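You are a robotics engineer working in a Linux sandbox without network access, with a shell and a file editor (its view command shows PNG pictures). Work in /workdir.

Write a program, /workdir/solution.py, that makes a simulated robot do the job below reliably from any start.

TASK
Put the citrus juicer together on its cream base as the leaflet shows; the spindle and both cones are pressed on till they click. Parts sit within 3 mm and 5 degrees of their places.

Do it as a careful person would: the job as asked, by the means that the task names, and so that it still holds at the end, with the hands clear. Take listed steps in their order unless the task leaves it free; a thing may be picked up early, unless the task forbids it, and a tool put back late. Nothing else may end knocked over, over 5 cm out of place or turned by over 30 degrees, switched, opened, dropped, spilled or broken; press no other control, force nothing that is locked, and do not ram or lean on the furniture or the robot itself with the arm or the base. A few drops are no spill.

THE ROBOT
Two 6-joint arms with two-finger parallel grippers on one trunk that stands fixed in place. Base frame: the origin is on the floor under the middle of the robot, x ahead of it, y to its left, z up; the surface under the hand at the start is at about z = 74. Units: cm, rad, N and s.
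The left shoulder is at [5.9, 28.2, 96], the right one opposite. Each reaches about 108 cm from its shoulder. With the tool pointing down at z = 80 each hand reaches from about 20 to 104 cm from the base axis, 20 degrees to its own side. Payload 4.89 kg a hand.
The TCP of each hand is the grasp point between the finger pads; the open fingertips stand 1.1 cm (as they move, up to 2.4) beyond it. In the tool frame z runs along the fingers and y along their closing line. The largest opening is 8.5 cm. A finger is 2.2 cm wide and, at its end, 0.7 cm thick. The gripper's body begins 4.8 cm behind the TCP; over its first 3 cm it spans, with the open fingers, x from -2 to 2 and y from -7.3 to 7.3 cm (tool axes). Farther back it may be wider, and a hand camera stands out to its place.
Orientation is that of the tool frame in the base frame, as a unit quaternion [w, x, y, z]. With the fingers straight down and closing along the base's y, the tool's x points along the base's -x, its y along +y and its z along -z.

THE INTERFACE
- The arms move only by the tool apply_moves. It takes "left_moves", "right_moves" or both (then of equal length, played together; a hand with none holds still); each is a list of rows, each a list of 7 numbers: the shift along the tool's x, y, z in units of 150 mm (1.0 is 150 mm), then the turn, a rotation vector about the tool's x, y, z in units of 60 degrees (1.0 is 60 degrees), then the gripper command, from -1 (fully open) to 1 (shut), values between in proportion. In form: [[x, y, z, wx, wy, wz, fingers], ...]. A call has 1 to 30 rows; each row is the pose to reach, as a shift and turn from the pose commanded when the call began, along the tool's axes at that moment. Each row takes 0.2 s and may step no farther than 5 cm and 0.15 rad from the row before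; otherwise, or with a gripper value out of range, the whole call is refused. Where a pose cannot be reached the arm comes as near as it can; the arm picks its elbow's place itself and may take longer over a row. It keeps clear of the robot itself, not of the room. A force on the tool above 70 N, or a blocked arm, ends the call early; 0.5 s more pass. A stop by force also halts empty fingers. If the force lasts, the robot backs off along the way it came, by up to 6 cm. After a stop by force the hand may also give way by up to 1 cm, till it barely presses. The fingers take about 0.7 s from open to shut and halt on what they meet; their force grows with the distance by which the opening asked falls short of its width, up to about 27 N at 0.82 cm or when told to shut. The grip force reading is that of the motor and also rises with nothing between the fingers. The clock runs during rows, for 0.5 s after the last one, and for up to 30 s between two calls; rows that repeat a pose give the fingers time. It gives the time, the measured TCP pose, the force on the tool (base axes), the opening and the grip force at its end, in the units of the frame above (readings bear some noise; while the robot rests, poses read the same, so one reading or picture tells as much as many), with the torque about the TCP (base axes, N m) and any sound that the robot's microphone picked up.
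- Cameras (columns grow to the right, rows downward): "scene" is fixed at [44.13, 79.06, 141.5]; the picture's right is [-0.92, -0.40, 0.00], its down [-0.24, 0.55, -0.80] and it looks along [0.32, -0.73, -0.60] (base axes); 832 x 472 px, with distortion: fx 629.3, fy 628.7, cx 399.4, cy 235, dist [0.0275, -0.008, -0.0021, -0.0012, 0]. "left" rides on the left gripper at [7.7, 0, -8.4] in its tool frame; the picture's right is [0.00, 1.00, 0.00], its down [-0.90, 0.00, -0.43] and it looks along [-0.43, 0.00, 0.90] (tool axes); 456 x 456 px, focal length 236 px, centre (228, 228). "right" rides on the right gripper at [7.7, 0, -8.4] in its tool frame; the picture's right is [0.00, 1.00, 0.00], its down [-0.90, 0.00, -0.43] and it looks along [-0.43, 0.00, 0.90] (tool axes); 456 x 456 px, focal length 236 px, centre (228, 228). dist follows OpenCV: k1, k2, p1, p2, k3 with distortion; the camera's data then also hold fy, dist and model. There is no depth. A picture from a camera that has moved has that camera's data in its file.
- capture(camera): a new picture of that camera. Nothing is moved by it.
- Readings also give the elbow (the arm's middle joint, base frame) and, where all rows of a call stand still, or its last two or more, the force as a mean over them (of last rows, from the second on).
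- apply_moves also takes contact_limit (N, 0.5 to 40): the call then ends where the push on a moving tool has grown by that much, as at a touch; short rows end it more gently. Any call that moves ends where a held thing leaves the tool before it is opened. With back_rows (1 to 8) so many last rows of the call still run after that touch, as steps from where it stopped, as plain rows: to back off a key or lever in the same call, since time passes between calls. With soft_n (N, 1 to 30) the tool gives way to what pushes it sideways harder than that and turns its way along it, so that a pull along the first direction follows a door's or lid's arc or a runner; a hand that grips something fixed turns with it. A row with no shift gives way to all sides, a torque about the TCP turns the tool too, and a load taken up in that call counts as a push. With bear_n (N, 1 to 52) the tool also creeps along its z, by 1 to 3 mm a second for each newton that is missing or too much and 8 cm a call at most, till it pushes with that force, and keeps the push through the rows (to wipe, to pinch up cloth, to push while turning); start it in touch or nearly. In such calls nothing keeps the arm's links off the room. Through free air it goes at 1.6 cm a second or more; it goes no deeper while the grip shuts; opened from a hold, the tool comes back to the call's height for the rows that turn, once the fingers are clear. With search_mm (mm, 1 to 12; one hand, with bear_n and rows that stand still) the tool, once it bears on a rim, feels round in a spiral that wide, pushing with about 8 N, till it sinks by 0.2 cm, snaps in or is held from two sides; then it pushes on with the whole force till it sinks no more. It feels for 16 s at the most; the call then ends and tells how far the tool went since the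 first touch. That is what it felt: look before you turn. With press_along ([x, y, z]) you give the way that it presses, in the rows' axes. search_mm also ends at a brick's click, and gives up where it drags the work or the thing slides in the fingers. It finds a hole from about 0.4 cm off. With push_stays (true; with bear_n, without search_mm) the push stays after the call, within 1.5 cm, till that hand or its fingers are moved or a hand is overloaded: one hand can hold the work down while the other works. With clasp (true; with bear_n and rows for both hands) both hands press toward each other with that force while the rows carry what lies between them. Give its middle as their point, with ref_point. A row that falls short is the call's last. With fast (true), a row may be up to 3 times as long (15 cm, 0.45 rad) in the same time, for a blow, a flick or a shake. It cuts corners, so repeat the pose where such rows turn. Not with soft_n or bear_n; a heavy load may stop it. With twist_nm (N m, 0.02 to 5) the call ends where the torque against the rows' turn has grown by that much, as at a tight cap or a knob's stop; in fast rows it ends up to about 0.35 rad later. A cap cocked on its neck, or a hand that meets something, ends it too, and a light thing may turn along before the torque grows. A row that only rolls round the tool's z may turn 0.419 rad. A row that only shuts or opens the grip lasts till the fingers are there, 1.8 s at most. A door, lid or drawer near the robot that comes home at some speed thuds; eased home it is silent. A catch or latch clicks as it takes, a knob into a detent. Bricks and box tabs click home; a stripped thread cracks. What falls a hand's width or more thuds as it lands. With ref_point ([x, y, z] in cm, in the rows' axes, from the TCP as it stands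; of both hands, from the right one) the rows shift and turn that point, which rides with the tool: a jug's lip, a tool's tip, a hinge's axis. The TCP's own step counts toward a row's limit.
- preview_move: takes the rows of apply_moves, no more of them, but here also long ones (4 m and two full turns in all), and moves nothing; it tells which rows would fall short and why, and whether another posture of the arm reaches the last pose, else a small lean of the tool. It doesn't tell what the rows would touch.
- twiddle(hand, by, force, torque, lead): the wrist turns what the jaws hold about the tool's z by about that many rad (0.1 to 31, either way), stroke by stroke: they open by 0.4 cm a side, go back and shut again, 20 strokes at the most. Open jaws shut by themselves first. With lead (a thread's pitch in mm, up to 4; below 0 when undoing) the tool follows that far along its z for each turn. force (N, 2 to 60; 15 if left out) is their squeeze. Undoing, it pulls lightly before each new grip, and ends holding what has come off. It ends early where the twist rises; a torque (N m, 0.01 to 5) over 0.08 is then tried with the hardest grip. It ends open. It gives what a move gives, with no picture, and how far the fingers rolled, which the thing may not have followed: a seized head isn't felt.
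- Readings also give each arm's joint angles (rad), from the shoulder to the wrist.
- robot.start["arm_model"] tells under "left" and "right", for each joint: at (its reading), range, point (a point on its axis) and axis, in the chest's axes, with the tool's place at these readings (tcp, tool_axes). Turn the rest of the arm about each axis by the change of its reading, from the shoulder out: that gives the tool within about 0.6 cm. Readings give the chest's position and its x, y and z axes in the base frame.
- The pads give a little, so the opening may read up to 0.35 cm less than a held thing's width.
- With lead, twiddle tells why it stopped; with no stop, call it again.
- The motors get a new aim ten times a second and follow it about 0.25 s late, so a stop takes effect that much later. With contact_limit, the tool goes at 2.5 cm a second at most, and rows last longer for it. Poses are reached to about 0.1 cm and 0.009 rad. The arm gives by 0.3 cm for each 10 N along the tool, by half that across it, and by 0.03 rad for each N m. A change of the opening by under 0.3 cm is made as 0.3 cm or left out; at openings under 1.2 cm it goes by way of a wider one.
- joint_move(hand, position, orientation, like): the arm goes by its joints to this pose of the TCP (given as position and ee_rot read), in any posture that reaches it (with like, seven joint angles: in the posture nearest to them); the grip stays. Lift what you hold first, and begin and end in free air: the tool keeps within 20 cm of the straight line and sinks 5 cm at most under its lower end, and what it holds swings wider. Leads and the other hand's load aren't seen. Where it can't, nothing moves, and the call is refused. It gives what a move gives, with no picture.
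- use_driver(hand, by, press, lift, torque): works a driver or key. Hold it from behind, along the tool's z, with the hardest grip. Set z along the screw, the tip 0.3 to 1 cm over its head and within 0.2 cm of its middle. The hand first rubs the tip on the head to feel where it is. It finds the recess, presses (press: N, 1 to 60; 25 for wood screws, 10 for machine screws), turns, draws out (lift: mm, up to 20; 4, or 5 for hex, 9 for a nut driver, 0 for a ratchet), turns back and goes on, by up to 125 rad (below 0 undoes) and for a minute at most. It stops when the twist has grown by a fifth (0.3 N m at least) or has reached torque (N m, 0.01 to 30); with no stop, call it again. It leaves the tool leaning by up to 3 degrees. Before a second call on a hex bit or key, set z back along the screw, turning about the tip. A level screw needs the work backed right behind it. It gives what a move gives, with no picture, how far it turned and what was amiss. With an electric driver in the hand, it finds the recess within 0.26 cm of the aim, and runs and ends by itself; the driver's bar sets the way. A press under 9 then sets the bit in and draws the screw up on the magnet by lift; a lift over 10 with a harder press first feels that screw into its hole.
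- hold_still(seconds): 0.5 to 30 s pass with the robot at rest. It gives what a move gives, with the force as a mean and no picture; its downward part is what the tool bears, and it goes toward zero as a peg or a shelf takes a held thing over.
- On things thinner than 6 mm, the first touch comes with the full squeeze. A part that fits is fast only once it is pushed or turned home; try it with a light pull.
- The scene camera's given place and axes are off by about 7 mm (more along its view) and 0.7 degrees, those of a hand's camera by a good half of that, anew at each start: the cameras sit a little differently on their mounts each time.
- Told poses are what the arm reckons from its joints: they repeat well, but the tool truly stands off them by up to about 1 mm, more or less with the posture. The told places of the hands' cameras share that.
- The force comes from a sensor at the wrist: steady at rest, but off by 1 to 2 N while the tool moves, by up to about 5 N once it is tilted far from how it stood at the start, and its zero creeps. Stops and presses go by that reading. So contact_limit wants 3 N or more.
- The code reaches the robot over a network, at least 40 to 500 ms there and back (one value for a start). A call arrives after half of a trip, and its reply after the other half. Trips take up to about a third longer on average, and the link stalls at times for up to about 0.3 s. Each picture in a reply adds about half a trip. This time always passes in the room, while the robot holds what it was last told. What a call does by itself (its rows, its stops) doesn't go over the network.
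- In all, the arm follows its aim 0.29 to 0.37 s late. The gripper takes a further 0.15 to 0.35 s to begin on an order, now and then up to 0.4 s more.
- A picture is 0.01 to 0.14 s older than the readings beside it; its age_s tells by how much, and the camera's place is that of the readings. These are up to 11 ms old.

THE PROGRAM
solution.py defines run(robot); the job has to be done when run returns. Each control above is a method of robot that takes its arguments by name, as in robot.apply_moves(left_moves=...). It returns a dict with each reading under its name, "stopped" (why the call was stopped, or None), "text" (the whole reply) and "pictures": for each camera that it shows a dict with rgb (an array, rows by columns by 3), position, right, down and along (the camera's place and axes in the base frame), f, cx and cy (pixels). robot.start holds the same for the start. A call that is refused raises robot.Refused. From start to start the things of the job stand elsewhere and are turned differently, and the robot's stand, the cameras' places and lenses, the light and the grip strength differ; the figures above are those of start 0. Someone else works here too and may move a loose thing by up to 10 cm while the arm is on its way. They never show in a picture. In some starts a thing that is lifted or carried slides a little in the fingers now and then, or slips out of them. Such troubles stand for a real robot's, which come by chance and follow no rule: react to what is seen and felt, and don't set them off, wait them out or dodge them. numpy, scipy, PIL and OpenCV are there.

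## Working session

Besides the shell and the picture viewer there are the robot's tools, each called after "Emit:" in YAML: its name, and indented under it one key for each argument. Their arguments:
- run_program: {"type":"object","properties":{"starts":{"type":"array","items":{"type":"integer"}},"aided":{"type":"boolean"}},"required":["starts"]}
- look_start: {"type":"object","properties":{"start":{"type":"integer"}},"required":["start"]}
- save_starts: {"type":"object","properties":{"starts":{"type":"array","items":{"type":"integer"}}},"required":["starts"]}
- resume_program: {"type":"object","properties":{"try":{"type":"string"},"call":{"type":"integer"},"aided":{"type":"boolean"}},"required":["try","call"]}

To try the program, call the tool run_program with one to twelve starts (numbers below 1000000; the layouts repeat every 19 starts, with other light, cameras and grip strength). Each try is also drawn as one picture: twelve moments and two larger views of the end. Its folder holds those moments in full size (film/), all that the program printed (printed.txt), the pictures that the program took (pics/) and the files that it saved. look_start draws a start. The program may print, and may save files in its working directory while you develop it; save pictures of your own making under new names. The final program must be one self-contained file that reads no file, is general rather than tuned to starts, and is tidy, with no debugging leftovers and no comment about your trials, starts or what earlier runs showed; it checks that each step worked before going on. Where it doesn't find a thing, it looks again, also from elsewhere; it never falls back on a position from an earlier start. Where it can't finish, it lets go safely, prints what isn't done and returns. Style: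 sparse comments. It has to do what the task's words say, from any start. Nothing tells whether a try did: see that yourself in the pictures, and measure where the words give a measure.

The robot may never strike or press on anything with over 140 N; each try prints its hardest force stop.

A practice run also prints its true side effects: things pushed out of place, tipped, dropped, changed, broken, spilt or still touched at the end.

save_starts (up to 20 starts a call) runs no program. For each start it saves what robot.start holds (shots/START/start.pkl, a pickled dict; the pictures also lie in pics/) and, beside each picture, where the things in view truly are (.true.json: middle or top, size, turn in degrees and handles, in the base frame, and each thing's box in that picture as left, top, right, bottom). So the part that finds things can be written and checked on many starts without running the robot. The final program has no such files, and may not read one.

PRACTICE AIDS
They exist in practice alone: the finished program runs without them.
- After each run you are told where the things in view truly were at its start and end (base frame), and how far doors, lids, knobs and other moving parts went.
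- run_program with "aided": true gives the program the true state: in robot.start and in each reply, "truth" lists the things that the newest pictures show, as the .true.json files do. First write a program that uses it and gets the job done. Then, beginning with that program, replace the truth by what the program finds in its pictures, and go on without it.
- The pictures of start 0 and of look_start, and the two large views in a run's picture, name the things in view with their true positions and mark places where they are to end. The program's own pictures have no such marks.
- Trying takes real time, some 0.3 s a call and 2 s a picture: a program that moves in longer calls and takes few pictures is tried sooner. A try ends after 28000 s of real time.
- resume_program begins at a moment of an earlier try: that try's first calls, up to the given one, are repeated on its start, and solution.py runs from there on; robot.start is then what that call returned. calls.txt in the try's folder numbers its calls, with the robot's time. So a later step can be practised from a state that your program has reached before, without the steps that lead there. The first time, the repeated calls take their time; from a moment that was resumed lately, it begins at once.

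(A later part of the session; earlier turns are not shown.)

```bash
cd /workdir; ls; ls src tmp runs; cat src/a_geom.py src/b_parts.py
```

```text
exp.py
lib0.py
pics
runs
shots
solution.py
src
start0
tmp
runs:
002_start1
003_start0
004_start0
005_start0
006_start0
006_start1
007_start15
008_start19
008_start20
008_start21
008_start23
008_start24
008_start25
008_start26
008_start27

src:
a_geom.py
b_parts.py
c_vision.py
d_fit.py

tmp:
c0.png
c1.png
c2.png
cal0.py
col.py
crop.py
det.py
dev.py
grip.py
hough.py
leaf.png
loc.py
m.png
mont.py
mounts.pkl
ov.py
ov0.png
ov1.png
ov1.py
prof.py
prof2.py
show.py
side.png
slide.py
under.png
"""Assembles the citrus juicer with two arms, guided by the hand cameras and the wrist force."""
from dataclasses import dataclass, replace

import cv2
import numpy as np
from scipy.optimize import least_squares
from scipy.spatial.transform import Rotation

TABLE = 74.0
UP = np.array([0.0, 0.0, 1.0])


def unit(v):
    return v / np.maximum(np.linalg.norm(v, axis=-1, keepdims=True), 1e-9)


def turn(vector):
    return Rotation.from_rotvec(vector).as_matrix()


def circle(degrees):
    """Level unit vectors with these headings."""
    angle = np.radians(degrees)
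    return np.stack([np.cos(angle), np.sin(angle), 0.0 * angle], -1)


def wrap(degrees):
    return (degrees + 180) % 360 - 180


def pointing(yaw, lean=0.0):
    """Tool axes with the fingers down, leaning by `lean` degrees toward the heading `yaw`."""
    return Rotation.from_euler("ZY", [yaw, 180 - lean], degrees=True).as_matrix()


@dataclass
class Pose:
    p: np.ndarray
    R: np.ndarray

    def __matmul__(self, other):
        if isinstance(other, Pose):
            return Pose(self @ other.p, self.R @ other.R)
        return self.p + np.asarray(other) @ self.R.T

    def __add__(self, shift):
        return Pose(self.p + shift, self.R)

    @property
    def inverse(self):
        return Pose(-self.R.T @ self.p, self.R.T)

    @property
    def tilt(self):
        return np.degrees(np.arccos(np.clip(self.R[2, 2], -1, 1)))


def upright(x, y, z=TABLE, yaw=0.0):
    return Pose(np.array([x, y, z], float), turn(UP * np.radians(yaw)))


def fingertip(gap):
    """How far the fingertips stand beyond the TCP at this opening."""
    return float(np.interp(gap, [1.2, 2.6, 4, 5.5, 7, 8.5], [2.43, 2.4, 2.28, 2.03, 1.65, 1.1]))


def finger_hulls(gap):
    """Corners of the convex pieces of the fingers and palm, in the tool frame."""
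    y, z = gap / 2, fingertip(gap)
    pad = [(y, z), (y + 0.7, z), (y + 1.45, z - 0.6), (y + 1.45, z - 3.9), (y, z - 3.9)]
    link = [(y, z - 3.5), (y + 1.5, z - 3.4), (y + 3.3, z - 4.3), (7.3, -7.0), (7.3, -9.0), (0.5, -8.0)]
    palm = [(0, -4.8), (2.0, -4.8), (3.8, -8.0), (0, -9.0)]
    return [np.array([(sx * half, sy * a, b) for a, b in outline for sx in (-1, 1)])
            for outline, half in ((pad, 1.15), (link, 1.9), (palm, 1.9)) for sy in (-1, 1)]


class Shape:
    """A solid of revolution. Outline corners are (radius, height), with a third item where they show as a ring."""

    def __init__(self, outline, clear=False, lines=()):
        self.corners = np.array([corner[:2] for corner in outline], float)
        self.rings = [i for i, corner in enumerate(outline) if len(corner) > 2]
        self.clear = clear
        self.lines = np.array(lines, float).reshape(-1, 2, 3)
        self.radius, self.height = self.corners.max(0)

    def hides(self, points, eye):
        """Whether the solid lies between each point and the eye."""
        if self.clear:
            return np.zeros(len(points), bool)
        ray = eye - points
        rise = np.where(np.abs(ray[:, 2:]) < 1e-3, 1e-3, ray[:, 2:])
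        (r, z), (dr, dz) = self.corners[:-1].T, np.diff(self.corners, axis=0).T
        s0, s1 = (z - points[:, 2:]) / rise, dz / rise
        h0, h1 = points[:, None, :2] + s0[..., None] * ray[:, None, :2], s1[..., None] * ray[:, None, :2]
        a, b, c = (h1 * h1).sum(2) - dr * dr, (h0 * h1).sum(2) - r * dr, (h0 * h0).sum(2) - r * r
        a = np.where(np.abs(a) < 1e-9, 1e-9, a)
        square = b * b - a * c
        u = (np.array([-1, 1])[:, None, None] * np.sqrt(np.abs(square)) - b) / a
        ahead = (s0 + u * s1) * np.linalg.norm(ray, axis=1, keepdims=True) > 0.12
        return ((square > 0) & (u >= 0) & (u <= 1) & ahead).any((0, 2))

    def edges(self, eye):
        """Points and tangents of the rings and contours that an eye at this place sees."""
        points, tangents = [], []
        faces = np.diff(self.corners, axis=0)
        for i, (r, z) in enumerate(self.corners[1:-1], 1):
            angles = np.linspace(0, 360, int(22 + 10 * r), endpoint=False)
            if i not in self.rings:
                out = circle(angles) @ eye - r
                below, above = (dz * out - dr * (eye[2] - z) > 0 for dr, dz in faces[i - 1:i + 1])
                angles = angles[(below != above) & (r > 0.8 * self.corners[self.corners[:, 1] >= z, 0].max())]
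            points.append(r * circle(angles) + z * UP)
            tangents.append(circle(angles + 90))
        lines = list(self.lines)
        away, bearing = np.hypot(*eye[:2]), np.degrees(np.arctan2(eye[1], eye[0]))
        for (r, z), (dr, dz) in zip(self.corners, faces):
            cosine = (r + dr / dz * (eye[2] - z)) / max(away, 1e-3) if dz > 0.35 else 1
            if abs(cosine) < 0.9:
                for side in circle(bearing + np.array([-1, 1]) * np.degrees(np.arccos(cosine))):
                    lines.append((r * side + z * UP, (r + dr) * side + (z + dz) * UP))
        for a, b in lines:
            count = int(2 + 2.5 * np.linalg.norm(b - a))
            points.append(a + (np.arange(count)[:, None] + 0.5) / count * (b - a))
            tangents.append(np.tile(unit(b - a), (count, 1)))
        points, tangents = np.vstack(points), np.vstack(tangents)
        seen = ~self.hides(points, eye)
        return points[seen], tangents[seen]


class Group:
    """Shapes on one axis, each raised by its own height."""

    def __init__(self, members):
        self.members = [(shape, height * UP) for shape, height in members]

    def hides(self, points, eye):
        return np.any([shape.hides(points - lift, eye - lift) for shape, lift in self.members], 0)

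    def edges(self, eye):
        points, tangents = [], []
        for shape, lift in self.members:
            own, along = shape.edges(eye - lift)
            points.append(own + lift)
            tangents.append(along)
        points, tangents = np.vstack(points), np.vstack(tangents)
        seen = ~self.hides(points, eye)
        return points[seen], tangents[seen]


RING = True
BLADE = np.array([[(1.5, side, 2.25), (4.7, side, 2.25)] for side in (-0.16, 0.16)])
SHAPES = {
    "base": Shape([(0, 0), (7.25, 0), (7.47, 0.6), (7.4, 1.6, RING), (7.27, 4.0, RING), (7.0, 5.95), (6.4, 6.97),
                   (1.13, 7.0, RING), (1.1, 9.15, RING), (0.79, 9.2, RING), (0.65, 9.0), (0.65, 7.0), (0, 7.0)]),
    "jug": Shape([(1.22, 0), (6.0, 0, RING), (6.7, 6.5, RING), (6.4, 6.5), (5.8, 0.4), (1.52, 0.4),
                  (1.52, 3.05, RING), (1.22, 3.05, RING), (1.22, 0)], clear=True),
    "spindle": Shape([(0, 0), (0.6, 0.05), (0.6, 6.9), (0.98, 6.9), (1.0, 7.7, RING), (0.6, 7.8),
                      (0.6, 10.8, RING), (0, 10.9)]),
    "sieve": Shape([(1.1, 0), (5.7, 0), (6.2, 2.2), (6.8, 2.2), (6.8, 2.48, RING), (5.98, 2.48, RING),
                    (5.46, 0.54, RING), (1.35, 0.5), (1.3, 2.5), (1.05, 2.55, RING), (1.1, 0)]),
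    "basket": Shape([(1.5, 0), (5.1, 0), (5.7, 1.65), (6.8, 1.65), (6.8, 3.4, RING), (6.47, 3.42, RING), (6.5, 2.3),
                     (5.5, 2.3, RING), (4.92, 0.64, RING), (1.78, 0.6), (1.72, 2.8), (1.47, 2.82, RING), (1.5, 0)]),
    "paddle": Shape([(0.65, 1.8), (1.18, 1.8), (1.2, 3.25, RING), (0.63, 3.25, RING), (0.65, 1.8)],
                    lines=[BLADE @ turn(UP * np.radians(angle)).T for angle in (0, 120, 240)]),
    "small cone": Shape([(0, 0), (2.6, 0), (2.64, 0.3, RING), (2.15, 0.3), (2.19, 1.48, RING), (1.95, 2.17),
                         (1.26, 3.06), (0, 3.7)]),
    "large cone": Shape([(0, 0), (2.82, 0), (2.85, 2.1), (2.42, 3.3), (1.35, 4.66), (0, 5.55)]),
    "lid": Shape([(6.3, 0), (6.3, 0.8), (7.23, 0.8), (7.24, 1.4, RING), (6.8, 1.4), (5.8, 6.0, RING), (3.57, 8.23),
                  (1.2, 8.3, RING), (1.24, 9.97, RING), (0, 10.0)]),
    "block": Shape([(0, 0), (3.47, 0), (3.47, 3.25, RING), (0.75, 3.33, RING), (0.75, 0.6), (0, 0.6)]),
}


@dataclass(frozen=True)
class Part:
    colour: tuple  # brightness, warmth and greenness, each against the counter's wood
    probes: tuple  # rings (radius, height) where that colour shows from above
    seat: float = 0.0  # height of the foot above the counter, once assembled
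    tips: float = 0.0  # height of the fingertips above the foot, when gripped
    width: float = 0.0  # width at the grip
    clicks: bool = False


PARTS = {
    "base": Part((0.53, -0.17, 0.01), ((3, 7), (5.5, 7))),
    "jug": Part((-0.02, -0.11, 0.0), ((3.2, 3), (5, 5)), 7.0, 0.8, 3.1),
    "spindle": Part((0.49, -0.19, 0.0), ((0.2, 10.5), (0.7, 7.7)), 7.0, 8.05, 1.2, True),
    "sieve": Part((0.16, -0.18, 0.0), ((3.5, 0.5), (6.4, 2.5)), 11.5, 0.8, 2.75),
    "basket": Part((-0.15, 0.11, -0.06), ((3.5, 0.6), (6, 2.3)), 12.3, 0.85, 3.5),
    "paddle": Part((-0.2, -0.12, 0.3), ((0.92, 3.25),), 13.0, 2.35, 2.35),
    "small cone": Part((0.17, 0.06, 0.15), ((0.8, 3), (1.7, 1.8)), 16.3, 0.45, 4.3, True),
    "large cone": Part((0.48, -0.18, 0.0), ((1, 4.5), (2.2, 2.5)), 16.6, 0.35, 5.7, True),
    "lid": Part((0.08, -0.15, 0.01), ((3, 8), (5, 6)), 14.9, 8.5, 2.5),
}
ORDER = list(PARTS)[1:]
```

```bash
cd /workdir; cat src/c_vision.py src/d_fit.py; cat tmp/dev.py; cat tmp/det.py
```

```text
class View:
    """One picture of a hand camera, with its edge and colour features."""

    def __init__(self, picture, tool, gap, mount):
        self.told = Pose(np.array(picture["position"], float),
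                         np.column_stack([picture["right"], picture["down"], picture["along"]]))
        self.focal = picture["f"]
        self.centre = np.array([picture["cx"], picture["cy"]]) - 0.5
        self.tool, self.gap, self.mount = tool, gap, mount
        rgb = picture["rgb"].astype(np.float32)
        self.size = rgb.shape[:2]
        red, green, blue = cv2.split(cv2.GaussianBlur(rgb, (0, 0), 0.6))
        total = red + green + blue + 30
        self.colour = cv2.merge([np.log(total), (red - blue) / total, (2 * green - red - blue) / total])
        light = total / cv2.GaussianBlur(total, (0, 0), 12)
        self.features = cv2.merge([light, 3 * self.colour[..., 1], 2 * self.colour[..., 2]])
        dx, dy = (cv2.Sobel(self.features, cv2.CV_32F, *order, scale=1 / 8) for order in ((1, 0), (0, 1)))
        self.tensor = cv2.merge([(dx * dx).sum(2), (dx * dy).sum(2), (dy * dy).sum(2)])
        self.free = self.outside_fingers()
        self.colour -= self.wood_colour()

    def camera(self, mount=None):
        mount = self.mount if mount is None else mount
        return self.told @ Pose(mount[:3], turn(mount[3:]))

    def project(self, points, mount=None):
        local = self.camera(mount).inverse @ points
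        return local[..., :2] / np.maximum(local[..., 2:], 0.5) * self.focal + self.centre

    def outside_fingers(self):
        mask = np.ones(self.size, np.uint8)
        for hull in finger_hulls(self.gap):
            cv2.fillConvexPoly(mask, cv2.convexHull(self.project(self.tool @ hull).astype(np.int32)), 0)
        margin = 7 if self.mount.any() else 25
        mask = cv2.erode(mask, np.ones((margin, margin), np.uint8))
        return np.pad(mask[3:-3, 3:-3], 3).astype(np.float32)

    def wood_colour(self):
        colours = self.colour[self.free > 0][::7]
        colours = colours[(colours[:, 1] > 0.14) & (colours[:, 1] < 0.32) & (np.abs(colours[:, 2]) < 0.05)]
        return np.median(colours, 0) if len(colours) else 0

    def likeness(self, colour, tolerance=(0.3, 0.05, 0.05)):
        difference = (self.colour - np.float32(colour)) / np.float32(tolerance)
        return np.exp(-0.5 * (difference ** 2).sum(2)) * self.free

    @staticmethod
    def sample(image, pixels):
        flat = pixels.reshape(-1, pixels.shape[-2], 2).astype(np.float32)
        values = cv2.remap(image, flat, None, cv2.INTER_LINEAR)
        return values.reshape(pixels.shape[:-1] + image.shape[2:])

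    def sees(self, pixels):
        return self.sample(self.free, pixels) > 0.9

    def edge_strength(self, pixels, normals):
        """From 0 to 1: how clearly an edge with this normal runs through each pixel."""
        xx, xy, yy = np.moveaxis(self.sample(self.tensor, pixels), -1, 0)
        nx, ny = normals[..., 0], normals[..., 1]
        across = np.maximum(xx * nx * nx + 2 * xy * nx * ny + yy * ny * ny, 0)
        strength = np.maximum(np.sqrt(across) - 1.5 * np.sqrt(np.maximum(xx + yy - across, 0)), 0)
        return strength / (strength + 0.04)

    def nearest_edges(self, pixels, normals, reach):
        """The signed distance along each normal to the likeliest edge, and its weight."""
        steps = np.arange(-reach - 1.5, reach + 1.6, 0.5)
        line = pixels[:, None] + steps[:, None] * normals[:, None]
        side = normals[:, None, ::-1] * [1, -1]
        profile = sum(self.sample(self.features, line + k * side) for k in (-1, 0, 1)) / 3
        slope = np.linalg.norm(profile[:, 2:] - profile[:, :-2], axis=2)
        before, here, after = slope[:, :-2], slope[:, 1:-1], slope[:, 2:]
        steps = steps[2:-2]
        peaks = np.sqrt(here) * (here >= before) * (here > after) * np.exp(-(steps / reach) ** 2)
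        pick = np.arange(len(pixels)), peaks.argmax(1)
        a, b, c = before[pick], here[pick], after[pick]
        distance = steps[pick[1]] + 0.25 * np.clip((c - a) / np.maximum(2 * b - a - c, 1e-6), -1, 1)
        return distance, (peaks[pick] > 0) * b ** 2 / (b ** 2 + 0.05 ** 2)


def outline(view, shape, pose, cover=()):
    """The shape's visible edge points, with their pixels and normals in the view."""
    eye = view.camera().p
    points, tangents = shape.edges(pose.inverse @ eye)
    for other, place in cover:
        seen = ~other.hides(place.inverse @ pose @ points, place.inverse @ eye)
        points, tangents = points[seen], tangents[seen]
    pixels = view.project(pose @ points)
    normals = unit(view.project(pose @ (points + 0.02 * tangents)) - pixels)[:, ::-1] * [1, -1]
    return points, pixels, normals


def matches(view, shape, pose, reach, cover=()):
    """Model points, the image edges found for them, the edges' normals and their weights."""
    points, pixels, normals = outline(view, shape, pose, cover)
    if not len(points):
        return points, pixels, normals, np.zeros(0)
    distance, weight = view.nearest_edges(pixels, normals, reach)
    return points, pixels + distance[:, None] * normals, normals, weight * view.sees(pixels)


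def shifted(pose, frame, change):
    return frame @ Pose(change[:3], turn(change[3:])) @ frame.inverse @ pose


def search(view, shape, pose, frame, span, cover=()):
    """The pose with the clearest edges, within `span` (cm and rad along the frame's axes) of the given one."""
    points, _, normals = outline(view, shape, pose, cover)
    if len(points) < 10:
        return pose
    every = 1 + len(points) // 160
    local, normals = frame.inverse @ pose @ points[::every], normals[::every]
    step = 1.4 * np.linalg.norm(view.camera().p - frame.p) / view.focal
    steps = np.repeat([step, step / np.linalg.norm(local, axis=1).max()], 3)
    counts = np.ceil(np.asarray(span) / steps)
    while np.prod(2 * counts + 1) > 14000:
        counts = np.ceil(counts * 0.9 - 0.1)
    axes = [np.linspace(-s, s, int(2 * n + 1)) for s, n in zip(span, counts)]
    changes = np.stack(np.meshgrid(*axes), -1).reshape(-1, 6)
    pixels = view.project(frame @ (local @ turn(changes[:, 3:]).transpose(0, 2, 1) + changes[:, None, :3]))
    seen = view.sees(pixels)
    scores = (view.edge_strength(pixels, normals) * seen).sum(1) / (seen.sum(1) + 0.1 * len(local))
    return shifted(pose, frame, changes[scores.argmax()])


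def refine(view, shape, pose, frame, spread, cover=(), guess=None):
    """Fits the pose to the edges; `spread` is how far it may be expected to stray from the guess."""
    free = np.flatnonzero(spread)
    guess = pose if guess is None else guess
    offset = frame.inverse @ pose @ guess.inverse @ frame
    change = np.r_[offset.p, Rotation.from_matrix(offset.R).as_rotvec()]

    def misfit(values):
        change[free] = values
        errors = ((view.project(shifted(guess, frame, change) @ points) - found) * normals).sum(1)
        return np.r_[errors * weight, values / np.asarray(spread)[free]]

    for reach in (2.5, 2.0, 1.5, 1.5):
        points, found, normals, weight = matches(view, shape, pose, reach, cover)
        change[free] = least_squares(misfit, change[free], loss="soft_l1", f_scale=0.5, xtol=1e-3).x
        pose = shifted(guess, frame, change)
    return pose


def support(view, shape, pose, cover=()):
    """The mean edge strength along the visible outline, and the share of it that is in view."""
    _, pixels, normals = outline(view, shape, pose, cover)
    seen = view.sees(pixels) if len(pixels) else np.zeros(1, bool)
    if seen.sum() < 10:
        return 0.0, 0.0
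    return view.edge_strength(pixels, normals)[seen].mean(), seen.mean()


GRID = np.stack(np.meshgrid(np.arange(38, 118, 0.5), np.arange(-70, 70, 0.5), [TABLE], indexing="ij"), -1)[:, :, 0]


def candidates(view, name, count=5):
    """Places on the counter where the part's colour shows in a patch of about its size."""
    part, like = PARTS[name], view.likeness(PARTS[name].colour)
    inside = np.vstack([r * circle(np.arange(0, 360, 45)) + z * UP for r, z in part.probes])
    r, z = part.probes[-1]
    around = (1.3 * r + 2.2) * circle(np.arange(0, 360, 45)) + z * UP
    fill, spill = (sum(view.sample(like, view.project(GRID + point)) for point in points) / len(points)
                   for points in (inside, around))
    score = fill - 0.7 * spill
    peaks = np.argwhere((score == cv2.dilate(score, np.ones((7, 7), np.uint8))) & (score > 0.15))
    return [GRID[i, j] for i, j in sorted(peaks, key=lambda peak: -score[tuple(peak)])[:count]]


def colour_match(view, name, pose):
    part = PARTS[name]
    pixels = view.project(pose @ np.vstack([r * circle(np.arange(0, 360, 20)) + z * UP for r, z in part.probes]))
    seen = view.sees(pixels)
    return view.sample(view.likeness(part.colour), pixels)[seen].mean() if seen.sum() > 3 else 0.0
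import pickle,glob,numpy as np,cv2,sys,os
os.chdir('/workdir')
for f in sorted(glob.glob('src/[a-d]_*.py')): exec(open(f).read())
NAME={'juicer base':'base','juice jug':'jug','fine sieve':'sieve','pulp basket':'basket','pulp paddle':'paddle','dome lid':'lid','drive spindle':'spindle','small cone':'small cone','large cone':'large cone','spindle block':'block'}
def tpose(t):
    c=np.array(t['centre'],float); a=circle(t['yaw'])
    if t['name']=='juice jug': c-=2.2*a
    if t['name']=='pulp paddle': c-=1.12*a
    return upright(c[0],c[1],t['foot_top_z'][0] if t['tilt']==0 else c[2]-t['size'][2]/2,t['yaw'])
def load(run):
    L=pickle.load(open(f'runs/{run}/log.pkl','rb'))
    C=[o for n,o in pickle.load(open(f'runs/{run}/calls.pkl','rb'))]
    N=[n for n,o in pickle.load(open(f'runs/{run}/calls.pkl','rb'))]
    last={};k=0;T={}
    for n,o in zip(N,C):
        last.update(o)
        for t in o.get('truth',[]):
            if t['name'] in NAME: T[NAME[t['name']]]=t
        if n=='capture':
            e=L[k];k+=1; e['T']=dict(T)
            if e['cam']!='scene': e['gap']=last[e['cam']+'_finger_gap']; e['tool']=Pose(*e['pose'][e['cam']])
    return [e for e in L if e['cam']!='scene']
def view(e,m=None): return View(e['pic'],e['tool'],e['gap'],np.zeros(6) if m is None else m)
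RUNS=[f'008_start{s}' for s in (19,20,21,23,24,25,26,27)]
def sheet(ims,nc,name='tmp/m.png'):
    ims=list(ims)
    while len(ims)%nc: ims.append(ims[0]*0)
    cv2.imwrite(name,np.vstack([np.hstack(ims[i:i+nc]) for i in range(0,len(ims),nc)]))
def overlay(v,shape,pose,S=470,label='',marg=1.25,col=(0,0,255),rgb=None,base=None):
    X,Tn=shape.edges(pose.inverse@v.camera().p); u=v.project(pose@X); ok=v.sees(u)
    lo,hi=u.min(0),u.max(0); c=(lo+hi)/2; s=S/(max(hi-lo)*marg+8)
    Mx=np.array([[-s,0,S/2+s*c[0]],[0,-s,S/2+s*c[1]]])
    im=cv2.warpAffine(np.ascontiguousarray(rgb[...,::-1]),Mx,(S,S),flags=cv2.INTER_CUBIC)
    for p,k in zip(u@Mx[:,:2].T+Mx[:,2],ok): cv2.circle(im,tuple(int(x*16) for x in p),20,col if k else (255,0,0),-1,cv2.LINE_AA,4)
    cv2.putText(im,label,(4,14),0,0.5,(0,255,255),1); return im
exec(open('/workdir/tmp/dev.py').read())
import time
M=pickle.load(open('tmp/mounts.pkl','rb'))
R={}
t0=time.time();nv=0
for run in RUNS:
  for e in load(run):
    if e['tag']!='survey': continue
    v=view(e,M[run,e['cam']] if len(sys.argv)>1 else None); nv+=1
    for nm in PARTS:
        sh=SHAPES[nm] if nm!='spindle' else Group([(SHAPES['block'],0),(SHAPES['spindle'],0.6)])
        T=tpose(e['T'][nm]); T.p[2]=74
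        vis=support(v,sh,T)[1]; got=False
        for c in candidates(v,nm):
            P=upright(*c); sp=1.5 if SHAPES[nm].radius>5 else 1.0
            P=search(v,sh,P,P,[sp,sp,0,0,0,np.pi/3*(nm=='paddle')])
            P=refine(v,sh,P,P,[1,1,0.3,0,0,0.3*(nm=='paddle')])
            s,share=support(v,sh,P); cm=colour_match(v,nm,P+[0,0,0.6*(nm=='spindle')])
            if share<0.6: continue
            ok=np.linalg.norm((P.p-T.p)[:2])<1.5; got|=ok
            R.setdefault(nm,{True:[],False:[],'miss':0})[ok].append((s,cm,s*cm,np.linalg.norm((P.p-T.p)[:2])))
        if vis>0.8 and not got: R.setdefault(nm,{True:[],False:[],'miss':0})['miss']+=1
print((time.time()-t0)/nv,'s/view')
np.set_printoptions(precision=2,suppress=True)
for nm,r in R.items():
    a=np.array(r[True]); b=np.array(r[False] or [[0,0,0,0]])
    print(nm,len(a),'miss',r['miss'],'true edge',np.percentile(a[:,0],[0,10,50]),'col',np.percentile(a[:,1],[0,10,50]),'err',a[:,3].max().round(2),'| false',len(b),'max edge',b[:,0].max().round(2),'top',b[np.argsort(-b[:,2])[:2],:2].tolist().__repr__()[:0],*b[np.argsort(-b[:,2])[:3],:2])
```

```bash
cd /workdir; cat lib0.py exp.py; cat tmp/cal0.py
```

```text
import numpy as np, cv2, pickle, time
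from scipy.spatial.transform import Rotation as Rot

def down(yaw=0.0, pitch=0.0):
    R0=np.diag([-1.0,1.0,-1.0])
    return Rot.from_euler('z',yaw,degrees=True).as_matrix()@Rot.from_euler('y',-pitch,degrees=True).as_matrix()@R0
CAM=np.array([7.7,0,-8.4]); LOOK=np.array([-0.431,0,0.9024])
class Bot:
    def __init__(s,robot):
        s.r=robot; s.last=dict(robot.start); s.g={'left':-1.0,'right':-1.0}; s.log=[]
    def pose(s,h):
        w,x,y,z=s.last[h+'_ee_rot']
        return np.array(s.last[h+'_position'],float),Rot.from_quat([x,y,z,w]).as_matrix()
    def upd(s,o):
        s.last.update(o); return o
    def rows(s,h,way,step=4.0,g=None):
        p0,R0=s.pose(h); p,R=p0,R0; out=[]
        for q,Q in way:
            q=np.array(q,float); Q=R if Q is None else Q
            rv=Rot.from_matrix(R.T@Q).as_rotvec()
            n=max(1,int(np.ceil(max(np.linalg.norm(q-p)/step,np.linalg.norm(rv)/0.14))))
            for i in range(1,n+1):
                pi=p+(q-p)*i/n; Ri=R@Rot.from_rotvec(rv*i/n).as_matrix()
                out.append((pi,Ri))
            p,R=q,Q
        return out
    def go(s,h,*way,step=4.0,**kw):
        ps=s.rows(h,way,step)
        while ps:
            p0,R0=s.pose(h)
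            rows=[[*(R0.T@(p-p0)/15),*(Rot.from_matrix(R0.T@R).as_rotvec()/(np.pi/3)),s.g[h]] for p,R in ps[:30]]
            ps=ps[30:]
            o=s.upd(s.r.apply_moves(**{h+'_moves':[[float(v) for v in r] for r in rows]},**kw))
            if o['stopped']:
                if 'as much as was asked' not in o['stopped']: print('STOP',o['stopped'])
                break
        return o
    def grip(s,h,gap):
        s.g[h]=float(np.clip(1-2*gap/8.5,-1,1))
        return s.upd(s.r.apply_moves(**{h+'_moves':[[0,0,0,0,0,0,s.g[h]]]}))
    def snap(s,c,tag=''):
        o=s.r.capture(camera=c); p=o['pictures'][c]
        s.log.append(dict(tag=tag,cam=c,pic=p,truth=o.get('truth'),pose={h:s.pose(h) for h in ('left','right')}))
        return p
    def save(s,name='log.pkl'):
        pickle.dump(s.log,open(name,'wb'))
    def view(s,h,target,dist,yaw,pitch,up=0.0):
        R=down(yaw,pitch)
        d=R@Rot.from_euler('y',up,degrees=True).as_matrix()@LOOK
        return np.array(target)-d*dist-R@CAM,R
def truth(o):
    t=o['truth']
    return t
PAN={'left':np.array([6,42,96.]),'right':np.array([6,-42,96.])}
OFF={'left':-13.55,'right':13.55}
def arm(h,p,R):
    z=R[:,2]; W=np.array(p)-24.2*z-PAN[h]
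    phi=np.arctan2(W[1],W[0])-np.arcsin(OFF[h]/np.hypot(*W[:2]))
    u=np.array([np.cos(phi),np.sin(phi),0]); n=np.array([-u[1],u[0],0])
    a=np.cross(z,n); a/=np.linalg.norm(a)
    w=W-10*a
    return np.hypot(w@u,w[2]),np.degrees(phi)
def lean(h,p,minp=0):
    for pitch in range(minp,50,5):
        yaw=arm(h,p,down())[1]
        if arm(h,p,down(yaw,pitch))[0]<80: return yaw,pitch
def tip(g): return float(np.interp(g,[0,1.2,2.6,4,5.5,7,8.5],[2.42,2.43,2.4,2.28,2.03,1.65,1.1]))
G={'juice jug':(1.0,3.0),'drive spindle':(8.0,1.2),'fine sieve':(0.7,2.6),'pulp basket':(0.7,3.2),'pulp paddle':(2.4,2.4),
   'small cone':(0.5,4.4),'large cone':(0.4,5.6),'dome lid':(8.6,2.4)}
TOP={'juice jug':83.2,'drive spindle':85.6,'fine sieve':92.0,'pulp basket':92.0,'pulp paddle':90.2,'small cone':92.0,'large cone':94,'dome lid':96.2}
class Spy:
    def __init__(s,r): s.r=r; s.start=r.start; s.calls=[]; s.T={}; s.note(r.start,'start')
    def note(s,o,n):
        for t in o.get('truth',[]): s.T[t['name']]=t
        s.calls.append((n,{k:v for k,v in o.items() if k!='pictures'}))
    def __getattr__(s,n):
        def f(**k):
            o=getattr(s.r,n)(**k); s.note(o,n); return o
        return f
def run(robot):
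    robot=Spy(robot); b=Bot(robot)
    try: job(robot,b)
    finally:
        b.save(); pickle.dump(robot.calls,open('calls.pkl','wb'))
def axis(t):
    cc=np.array(t['centre']); a=np.radians(t['yaw'])
    if t['name']=='juice jug': cc[:2]-=2.2*np.array([np.cos(a),np.sin(a)])
    if t['name']=='pulp paddle': cc[:2]-=1.1*np.array([np.cos(a),np.sin(a)])
    return cc
def job(robot,b):
    T=robot.T
    def extra(o): return [l[:60] for l in o['text'].split('\n') if not l.startswith(('t:','left_','right_','chest','left j','right j'))]
    park={'left':([45,52,106],down(10)),'right':([45,-52,106],down(-10))}
    b.go('right',park['right'])
    for h,sg,ref in(('left',1,'fine sieve'),('right',-1,'pulp basket')):
        for p,yaw,pitch in (([66,36*sg,112],0,8),([68,6*sg,112],0,8),([84,14*sg,108],-20*sg,15)):
            b.go(h,(p,down(yaw,pitch))); b.snap(h,'survey')
        c=axis(T[ref]); y0=arm(h,c+[0,0,20],down())[1]
        for dy,z in ((0,100),(-70,88),(0,88),(70,88),(140,88),(140,100)):
            R=down(y0+dy*sg,0)
            b.go(h,([c[0],c[1],z],R)); b.snap(h,'cal '+ref)
        b.go(h,([c[0],c[1],104],down(y0)),park[h])
    last='left'
    for n in ['juice jug','drive spindle','fine sieve','pulp basket','pulp paddle','small cone','large cone','dome lid']:
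      for attempt in range(3):
        b.snap('scene','overview')
        B=np.array(T['juicer base']['centre'])
        zt,w=G[n]; cc=axis(T[n]); foot=T[n]['foot_top_z'][0]; zt+=foot
        if T[n]['tilt']>10 or foot<73: print('lost',T[n]); break
        h='left' if cc[1]+0.5*(cc[1]-B[1])>0 else 'right'
        if h!=last: b.go(last,park[last]); last=h
        yaw,pitch=lean(h,np.array([cc[0],cc[1],zt+10]))
        yaw2,pitch2=lean(h,np.array([B[0],B[1],TOP[n]+1+zt+2.3-foot]))
        pitch=max(pitch,pitch2)
        R=down(yaw,pitch); R2=down(yaw2,pitch)
        p=np.array([cc[0],cc[1],zt+1.1*np.sin(np.radians(pitch))+0.8])-R[:,2]*(tip(w)-0.8)
        print('=====',n,h,p.round(1),round(yaw),pitch)
        b.grip(h,min(8.5,w+1.8))
        d=p-PAN[h]; d[2]=0; d/=np.linalg.norm(d)
        b.go(h,(np.array([p[0],p[1],100])-d*(5 if pitch else 0),R))
        b.go(h,(p+[0,0,9],R)); b.snap(h,n+' high')
        if np.linalg.norm(axis(T[n])-cc)>0.3: print('moved',cc,axis(T[n])); b.go(h,(np.array([p[0],p[1],100])-d*5,R)); continue
        b.go(h,(p+[0,0,4.5],R)); b.snap(h,n+' pre')
        if np.linalg.norm(axis(T[n])-cc)>0.3: print('moved late',cc,axis(T[n])); b.go(h,(np.array([p[0],p[1],100])-d*5,R)); continue
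        o=b.go(h,(p,R),contact_limit=5)
        o=b.grip(h,0); print('gap',o[h+'_finger_gap'],o[h+'_gripper_force'],o[h+'_ft_force'])
        b.snap(h,n+' grasp')
        p,R=b.pose(h)
        rel=R.T@(np.array([cc[0],cc[1],foot])-p)
        q=np.array([B[0],B[1],TOP[n]+1])-R2@rel
        ok=True
        for way in ((p+[0,0,5],R),(np.array([p[0],p[1],q[2]])-d*(3 if pitch else 0),R),(q,R2),(q,R2)):
            o=b.go(h,way)
            if extra(o): print(extra(o))
            if o[h+'_finger_gap']<w-0.6: ok=False; break
        b.snap(h,n+' held')
        if not ok:
            b.snap('scene',n+' dropped'); print('DROPPED',b.pose(h)[0],T[n]); b.go(h,(np.array([p[0],p[1],100])-d*5,R)); continue
        err=np.array(T['juicer base']['centre'])-axis(T[n]); err[2]=0
        if np.linalg.norm(err)>0.2 or T[n]['tilt']: print('SLID',err,T[n])
        if np.linalg.norm(err)>0.2: q=q+err; b.go(h,(q,R2))
        o=b.go(h,(q-[0,0,12],R2),contact_limit=4,step=1.0)
        print('touch foot',(b.pose(h)[0]+R2@rel).round(2),T[n]['foot_top_z'],T[n]['tilt'])
        b.snap(h,n+' touch')
        if n in('drive spindle','small cone','large cone'):
            p,R=b.pose(h)
            o=b.go(h,(p-[0,0,1.3],R),step=0.15); print('  press',o[h+'_ft_force'],extra(o),T[n]['foot_top_z'])
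            b.go(h,(b.pose(h)[0]+[0,0,0.5],R))
        o=b.grip(h,min(8.5,w+1.2))
        p,R=b.pose(h)
        b.go(h,(p+[0,0,5],R)); b.snap(h,n+' after')
        print('after',(axis(T[n])-T['juicer base']['centre'])[:2].round(2),T[n]['foot_top_z'],T[n]['tilt'])
        b.go(h,([p[0]-3,p[1],max(101,p[2]+5)],R))
        break
    b.go(last,park[last])
exec(open('/workdir/tmp/dev.py').read())
def ring(r,z,n=72):
    a=np.arange(n)*2*np.pi/n
    return np.stack([r*np.cos(a),r*np.sin(a),0*a+z],1),np.stack([-np.sin(a),np.cos(a),0*a],1)
out={}
for run in RUNS:
  L=load(run)
  for h,nm,circ in(('left','sieve',[(6.8,2.5)]),('right','basket',[(6.8,3.4)])):
    E=[e for e in L if e['cam']==h and (e['tag'].startswith('cal') or e['tag']=='survey')]
    V=[view(e) for e in E]; c=tpose(E[0]['T'][nm]).p
    X,Tn=ring(*circ[0]); 
    m=np.zeros(6); M=[]
    init=[]
    for v in V:
        g=np.mgrid[-1.2:1.21:0.05,-1.2:1.21:0.05].reshape(2,-1).T; g=np.c_[g,0*g[:,0]]
        u=v.project(c+X); n=unit(v.project(c+X+0.01*Tn)-u)[:,::-1]*[1,-1]
        U=v.project(c+X+g[:,None]); 
        # chroma step across the rim
        d=np.abs(v.sample(v.colour,U+2*n)-v.sample(v.colour,U-2*n))[...,1]
        s=(np.minimum(d,0.12)*v.sees(U)).sum(1); init.append(g[s.argmax()])
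    q=np.zeros(8)
    for it in range(5):
        M=[]
        for v,g in zip(V,init):
            P=c+X+(g if it==0 else [q[6],q[7],0]); 
            u=v.project(P,q[:6]); n=unit(v.project(P+0.01*Tn,q[:6])-u)[:,::-1]*[1,-1]
            d,w=v.nearest_edges(u,n,2.0 if it<3 else 1.5); w=w*v.sees(u)
            M.append((v,u+d[:,None]*n,n,w))
        f=lambda q: np.concatenate([((v.project(c+X+[q[6],q[7],0],q[:6])-t)*n).sum(1)*w for v,t,n,w in M])
        r=least_squares(f,q,loss='cauchy',f_scale=0.5); q=r.x
    res=f(q)
    print(run,h,q[:3].round(2),np.degrees(q[3:6]).round(2),q[6:].round(2),np.median(np.abs(res[res!=0])).round(2))
    out[run,h]=q[:6]
pickle.dump(out,open('tmp/mounts.pkl','wb'))
```

```bash
cd /workdir; ls shots/0 shots/0/pics; cat shots/0/pics/*scene.true.json | head -c 4000; ls runs/008_start19 runs/008_start19/film | head -40; cat tmp/show.py
```

```text
shots/0:
pics
start.pkl

shots/0/pics:
000_left.json
000_left.png
000_left.true.json
000_right.json
000_right.png
000_right.true.json
000_scene.json
000_scene.png
000_scene.true.json
{"time_s": 0.0, "things": [{"name": "juicer base", "centre": [76.0, 5.0, 78.6], "size": [15.0, 15.0, 9.2], "yaw": -90.0, "tilt": 0, "foot_top_z": [74.0, 83.2], "box": [365, 219, 456, 302]}, {"name": "juice jug", "centre": [87.1, 27.2, 77.2], "size": [17.8, 13.4, 6.5], "yaw": -86.0, "tilt": 0, "foot_top_z": [74.0, 80.5], "box": [216, 287, 318, 390]}, {"name": "fine sieve", "centre": [67.4, 24.4, 75.2], "size": [13.6, 13.6, 2.5], "yaw": -112.0, "tilt": 0, "foot_top_z": [74.0, 76.5], "box": [363, 327, 464, 408]}, {"name": "pulp basket", "centre": [78.0, -12.5, 75.7], "size": [13.6, 13.6, 3.4], "yaw": -69.0, "tilt": 0, "foot_top_z": [74.0, 77.4], "box": [400, 183, 475, 233]}, {"name": "pulp paddle", "centre": [66.9, -31.0,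 75.6], "size": [7.4, 8.5, 3.3], "yaw": 151.0, "tilt": 0, "foot_top_z": [74.0, 77.3], "box": [494, 159, 537, 190]}, {"name": "dome lid", "centre": [88.5, -30.8, 79.0], "size": [14.5, 14.5, 10.0], "yaw": -174.0, "tilt": 0, "foot_top_z": [74.0, 84.0], "box": [388, 117, 457, 180]}, {"name": "drive spindle", "centre": [72.1, 40.1, 80.0], "size": [2.0, 2.0, 10.9], "yaw": -83.0, "tilt": 0, "foot_top_z": [74.6, 85.5], "box": [314, 387, 332, 441]}, {"name": "small cone", "centre": [50.1, -17.5, 75.8], "size": [5.2, 5.2, 3.7], "yaw": 115.0, "tilt": 0, "foot_top_z": [74.0, 77.7], "box": [578, 220, 610, 247]}, {"name": "large cone", "centre": [89.9, 3.3, 76.8], "size": [5.6, 5.6, 5.6], "yaw": 24.0, "tilt": 0, "foot_top_z": [74.0, 79.5], "box": [323, 223, 358, 260]}, {"name": "spindle block", "centre": [72.1, 40.1, 75.7], "size": [7.0, 7.0, 3.4], "yaw": -83.0, "tilt": 0, "foot_top_z": [74.0, 77.4], "box": [296, 413, 357, 478]}]}runs/008_start19:
calls.pkl
calls.txt
film
film.png
log.pkl
pics
printed.txt
solution.py

runs/008_start19/film:
00_0s.png
01_25s.png
02_53s.png
03_78s.png
04_95s.png
05_121s.png
06_153s.png
07_187s.png
08_221s.png
09_275s.png
10_306s.png
11_345s.png
import sys,pickle,cv2,numpy as np,re
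L=pickle.load(open(sys.argv[1],'rb')); pat=sys.argv[2]; nc=int(sys.argv[3]); sc=float(sys.argv[4]) if len(sys.argv)>4 else 1
ims=[]
for e in L:
    if e['cam']=='scene' or not re.search(pat,e['tag']): continue
    im=e['pic']['rgb'][::-1,::-1,::-1].copy(); im=cv2.resize(im,None,fx=sc,fy=sc,interpolation=cv2.INTER_AREA if sc<1 else cv2.INTER_CUBIC); cv2.putText(im,e['tag'],(4,14),0,0.5,(0,255,255),1); ims.append(im)
while len(ims)%nc: ims.append(ims[0]*0)
cv2.imwrite('tmp/m.png',np.vstack([np.hstack(ims[i:i+nc]) for i in range(0,len(ims),nc)]))
```

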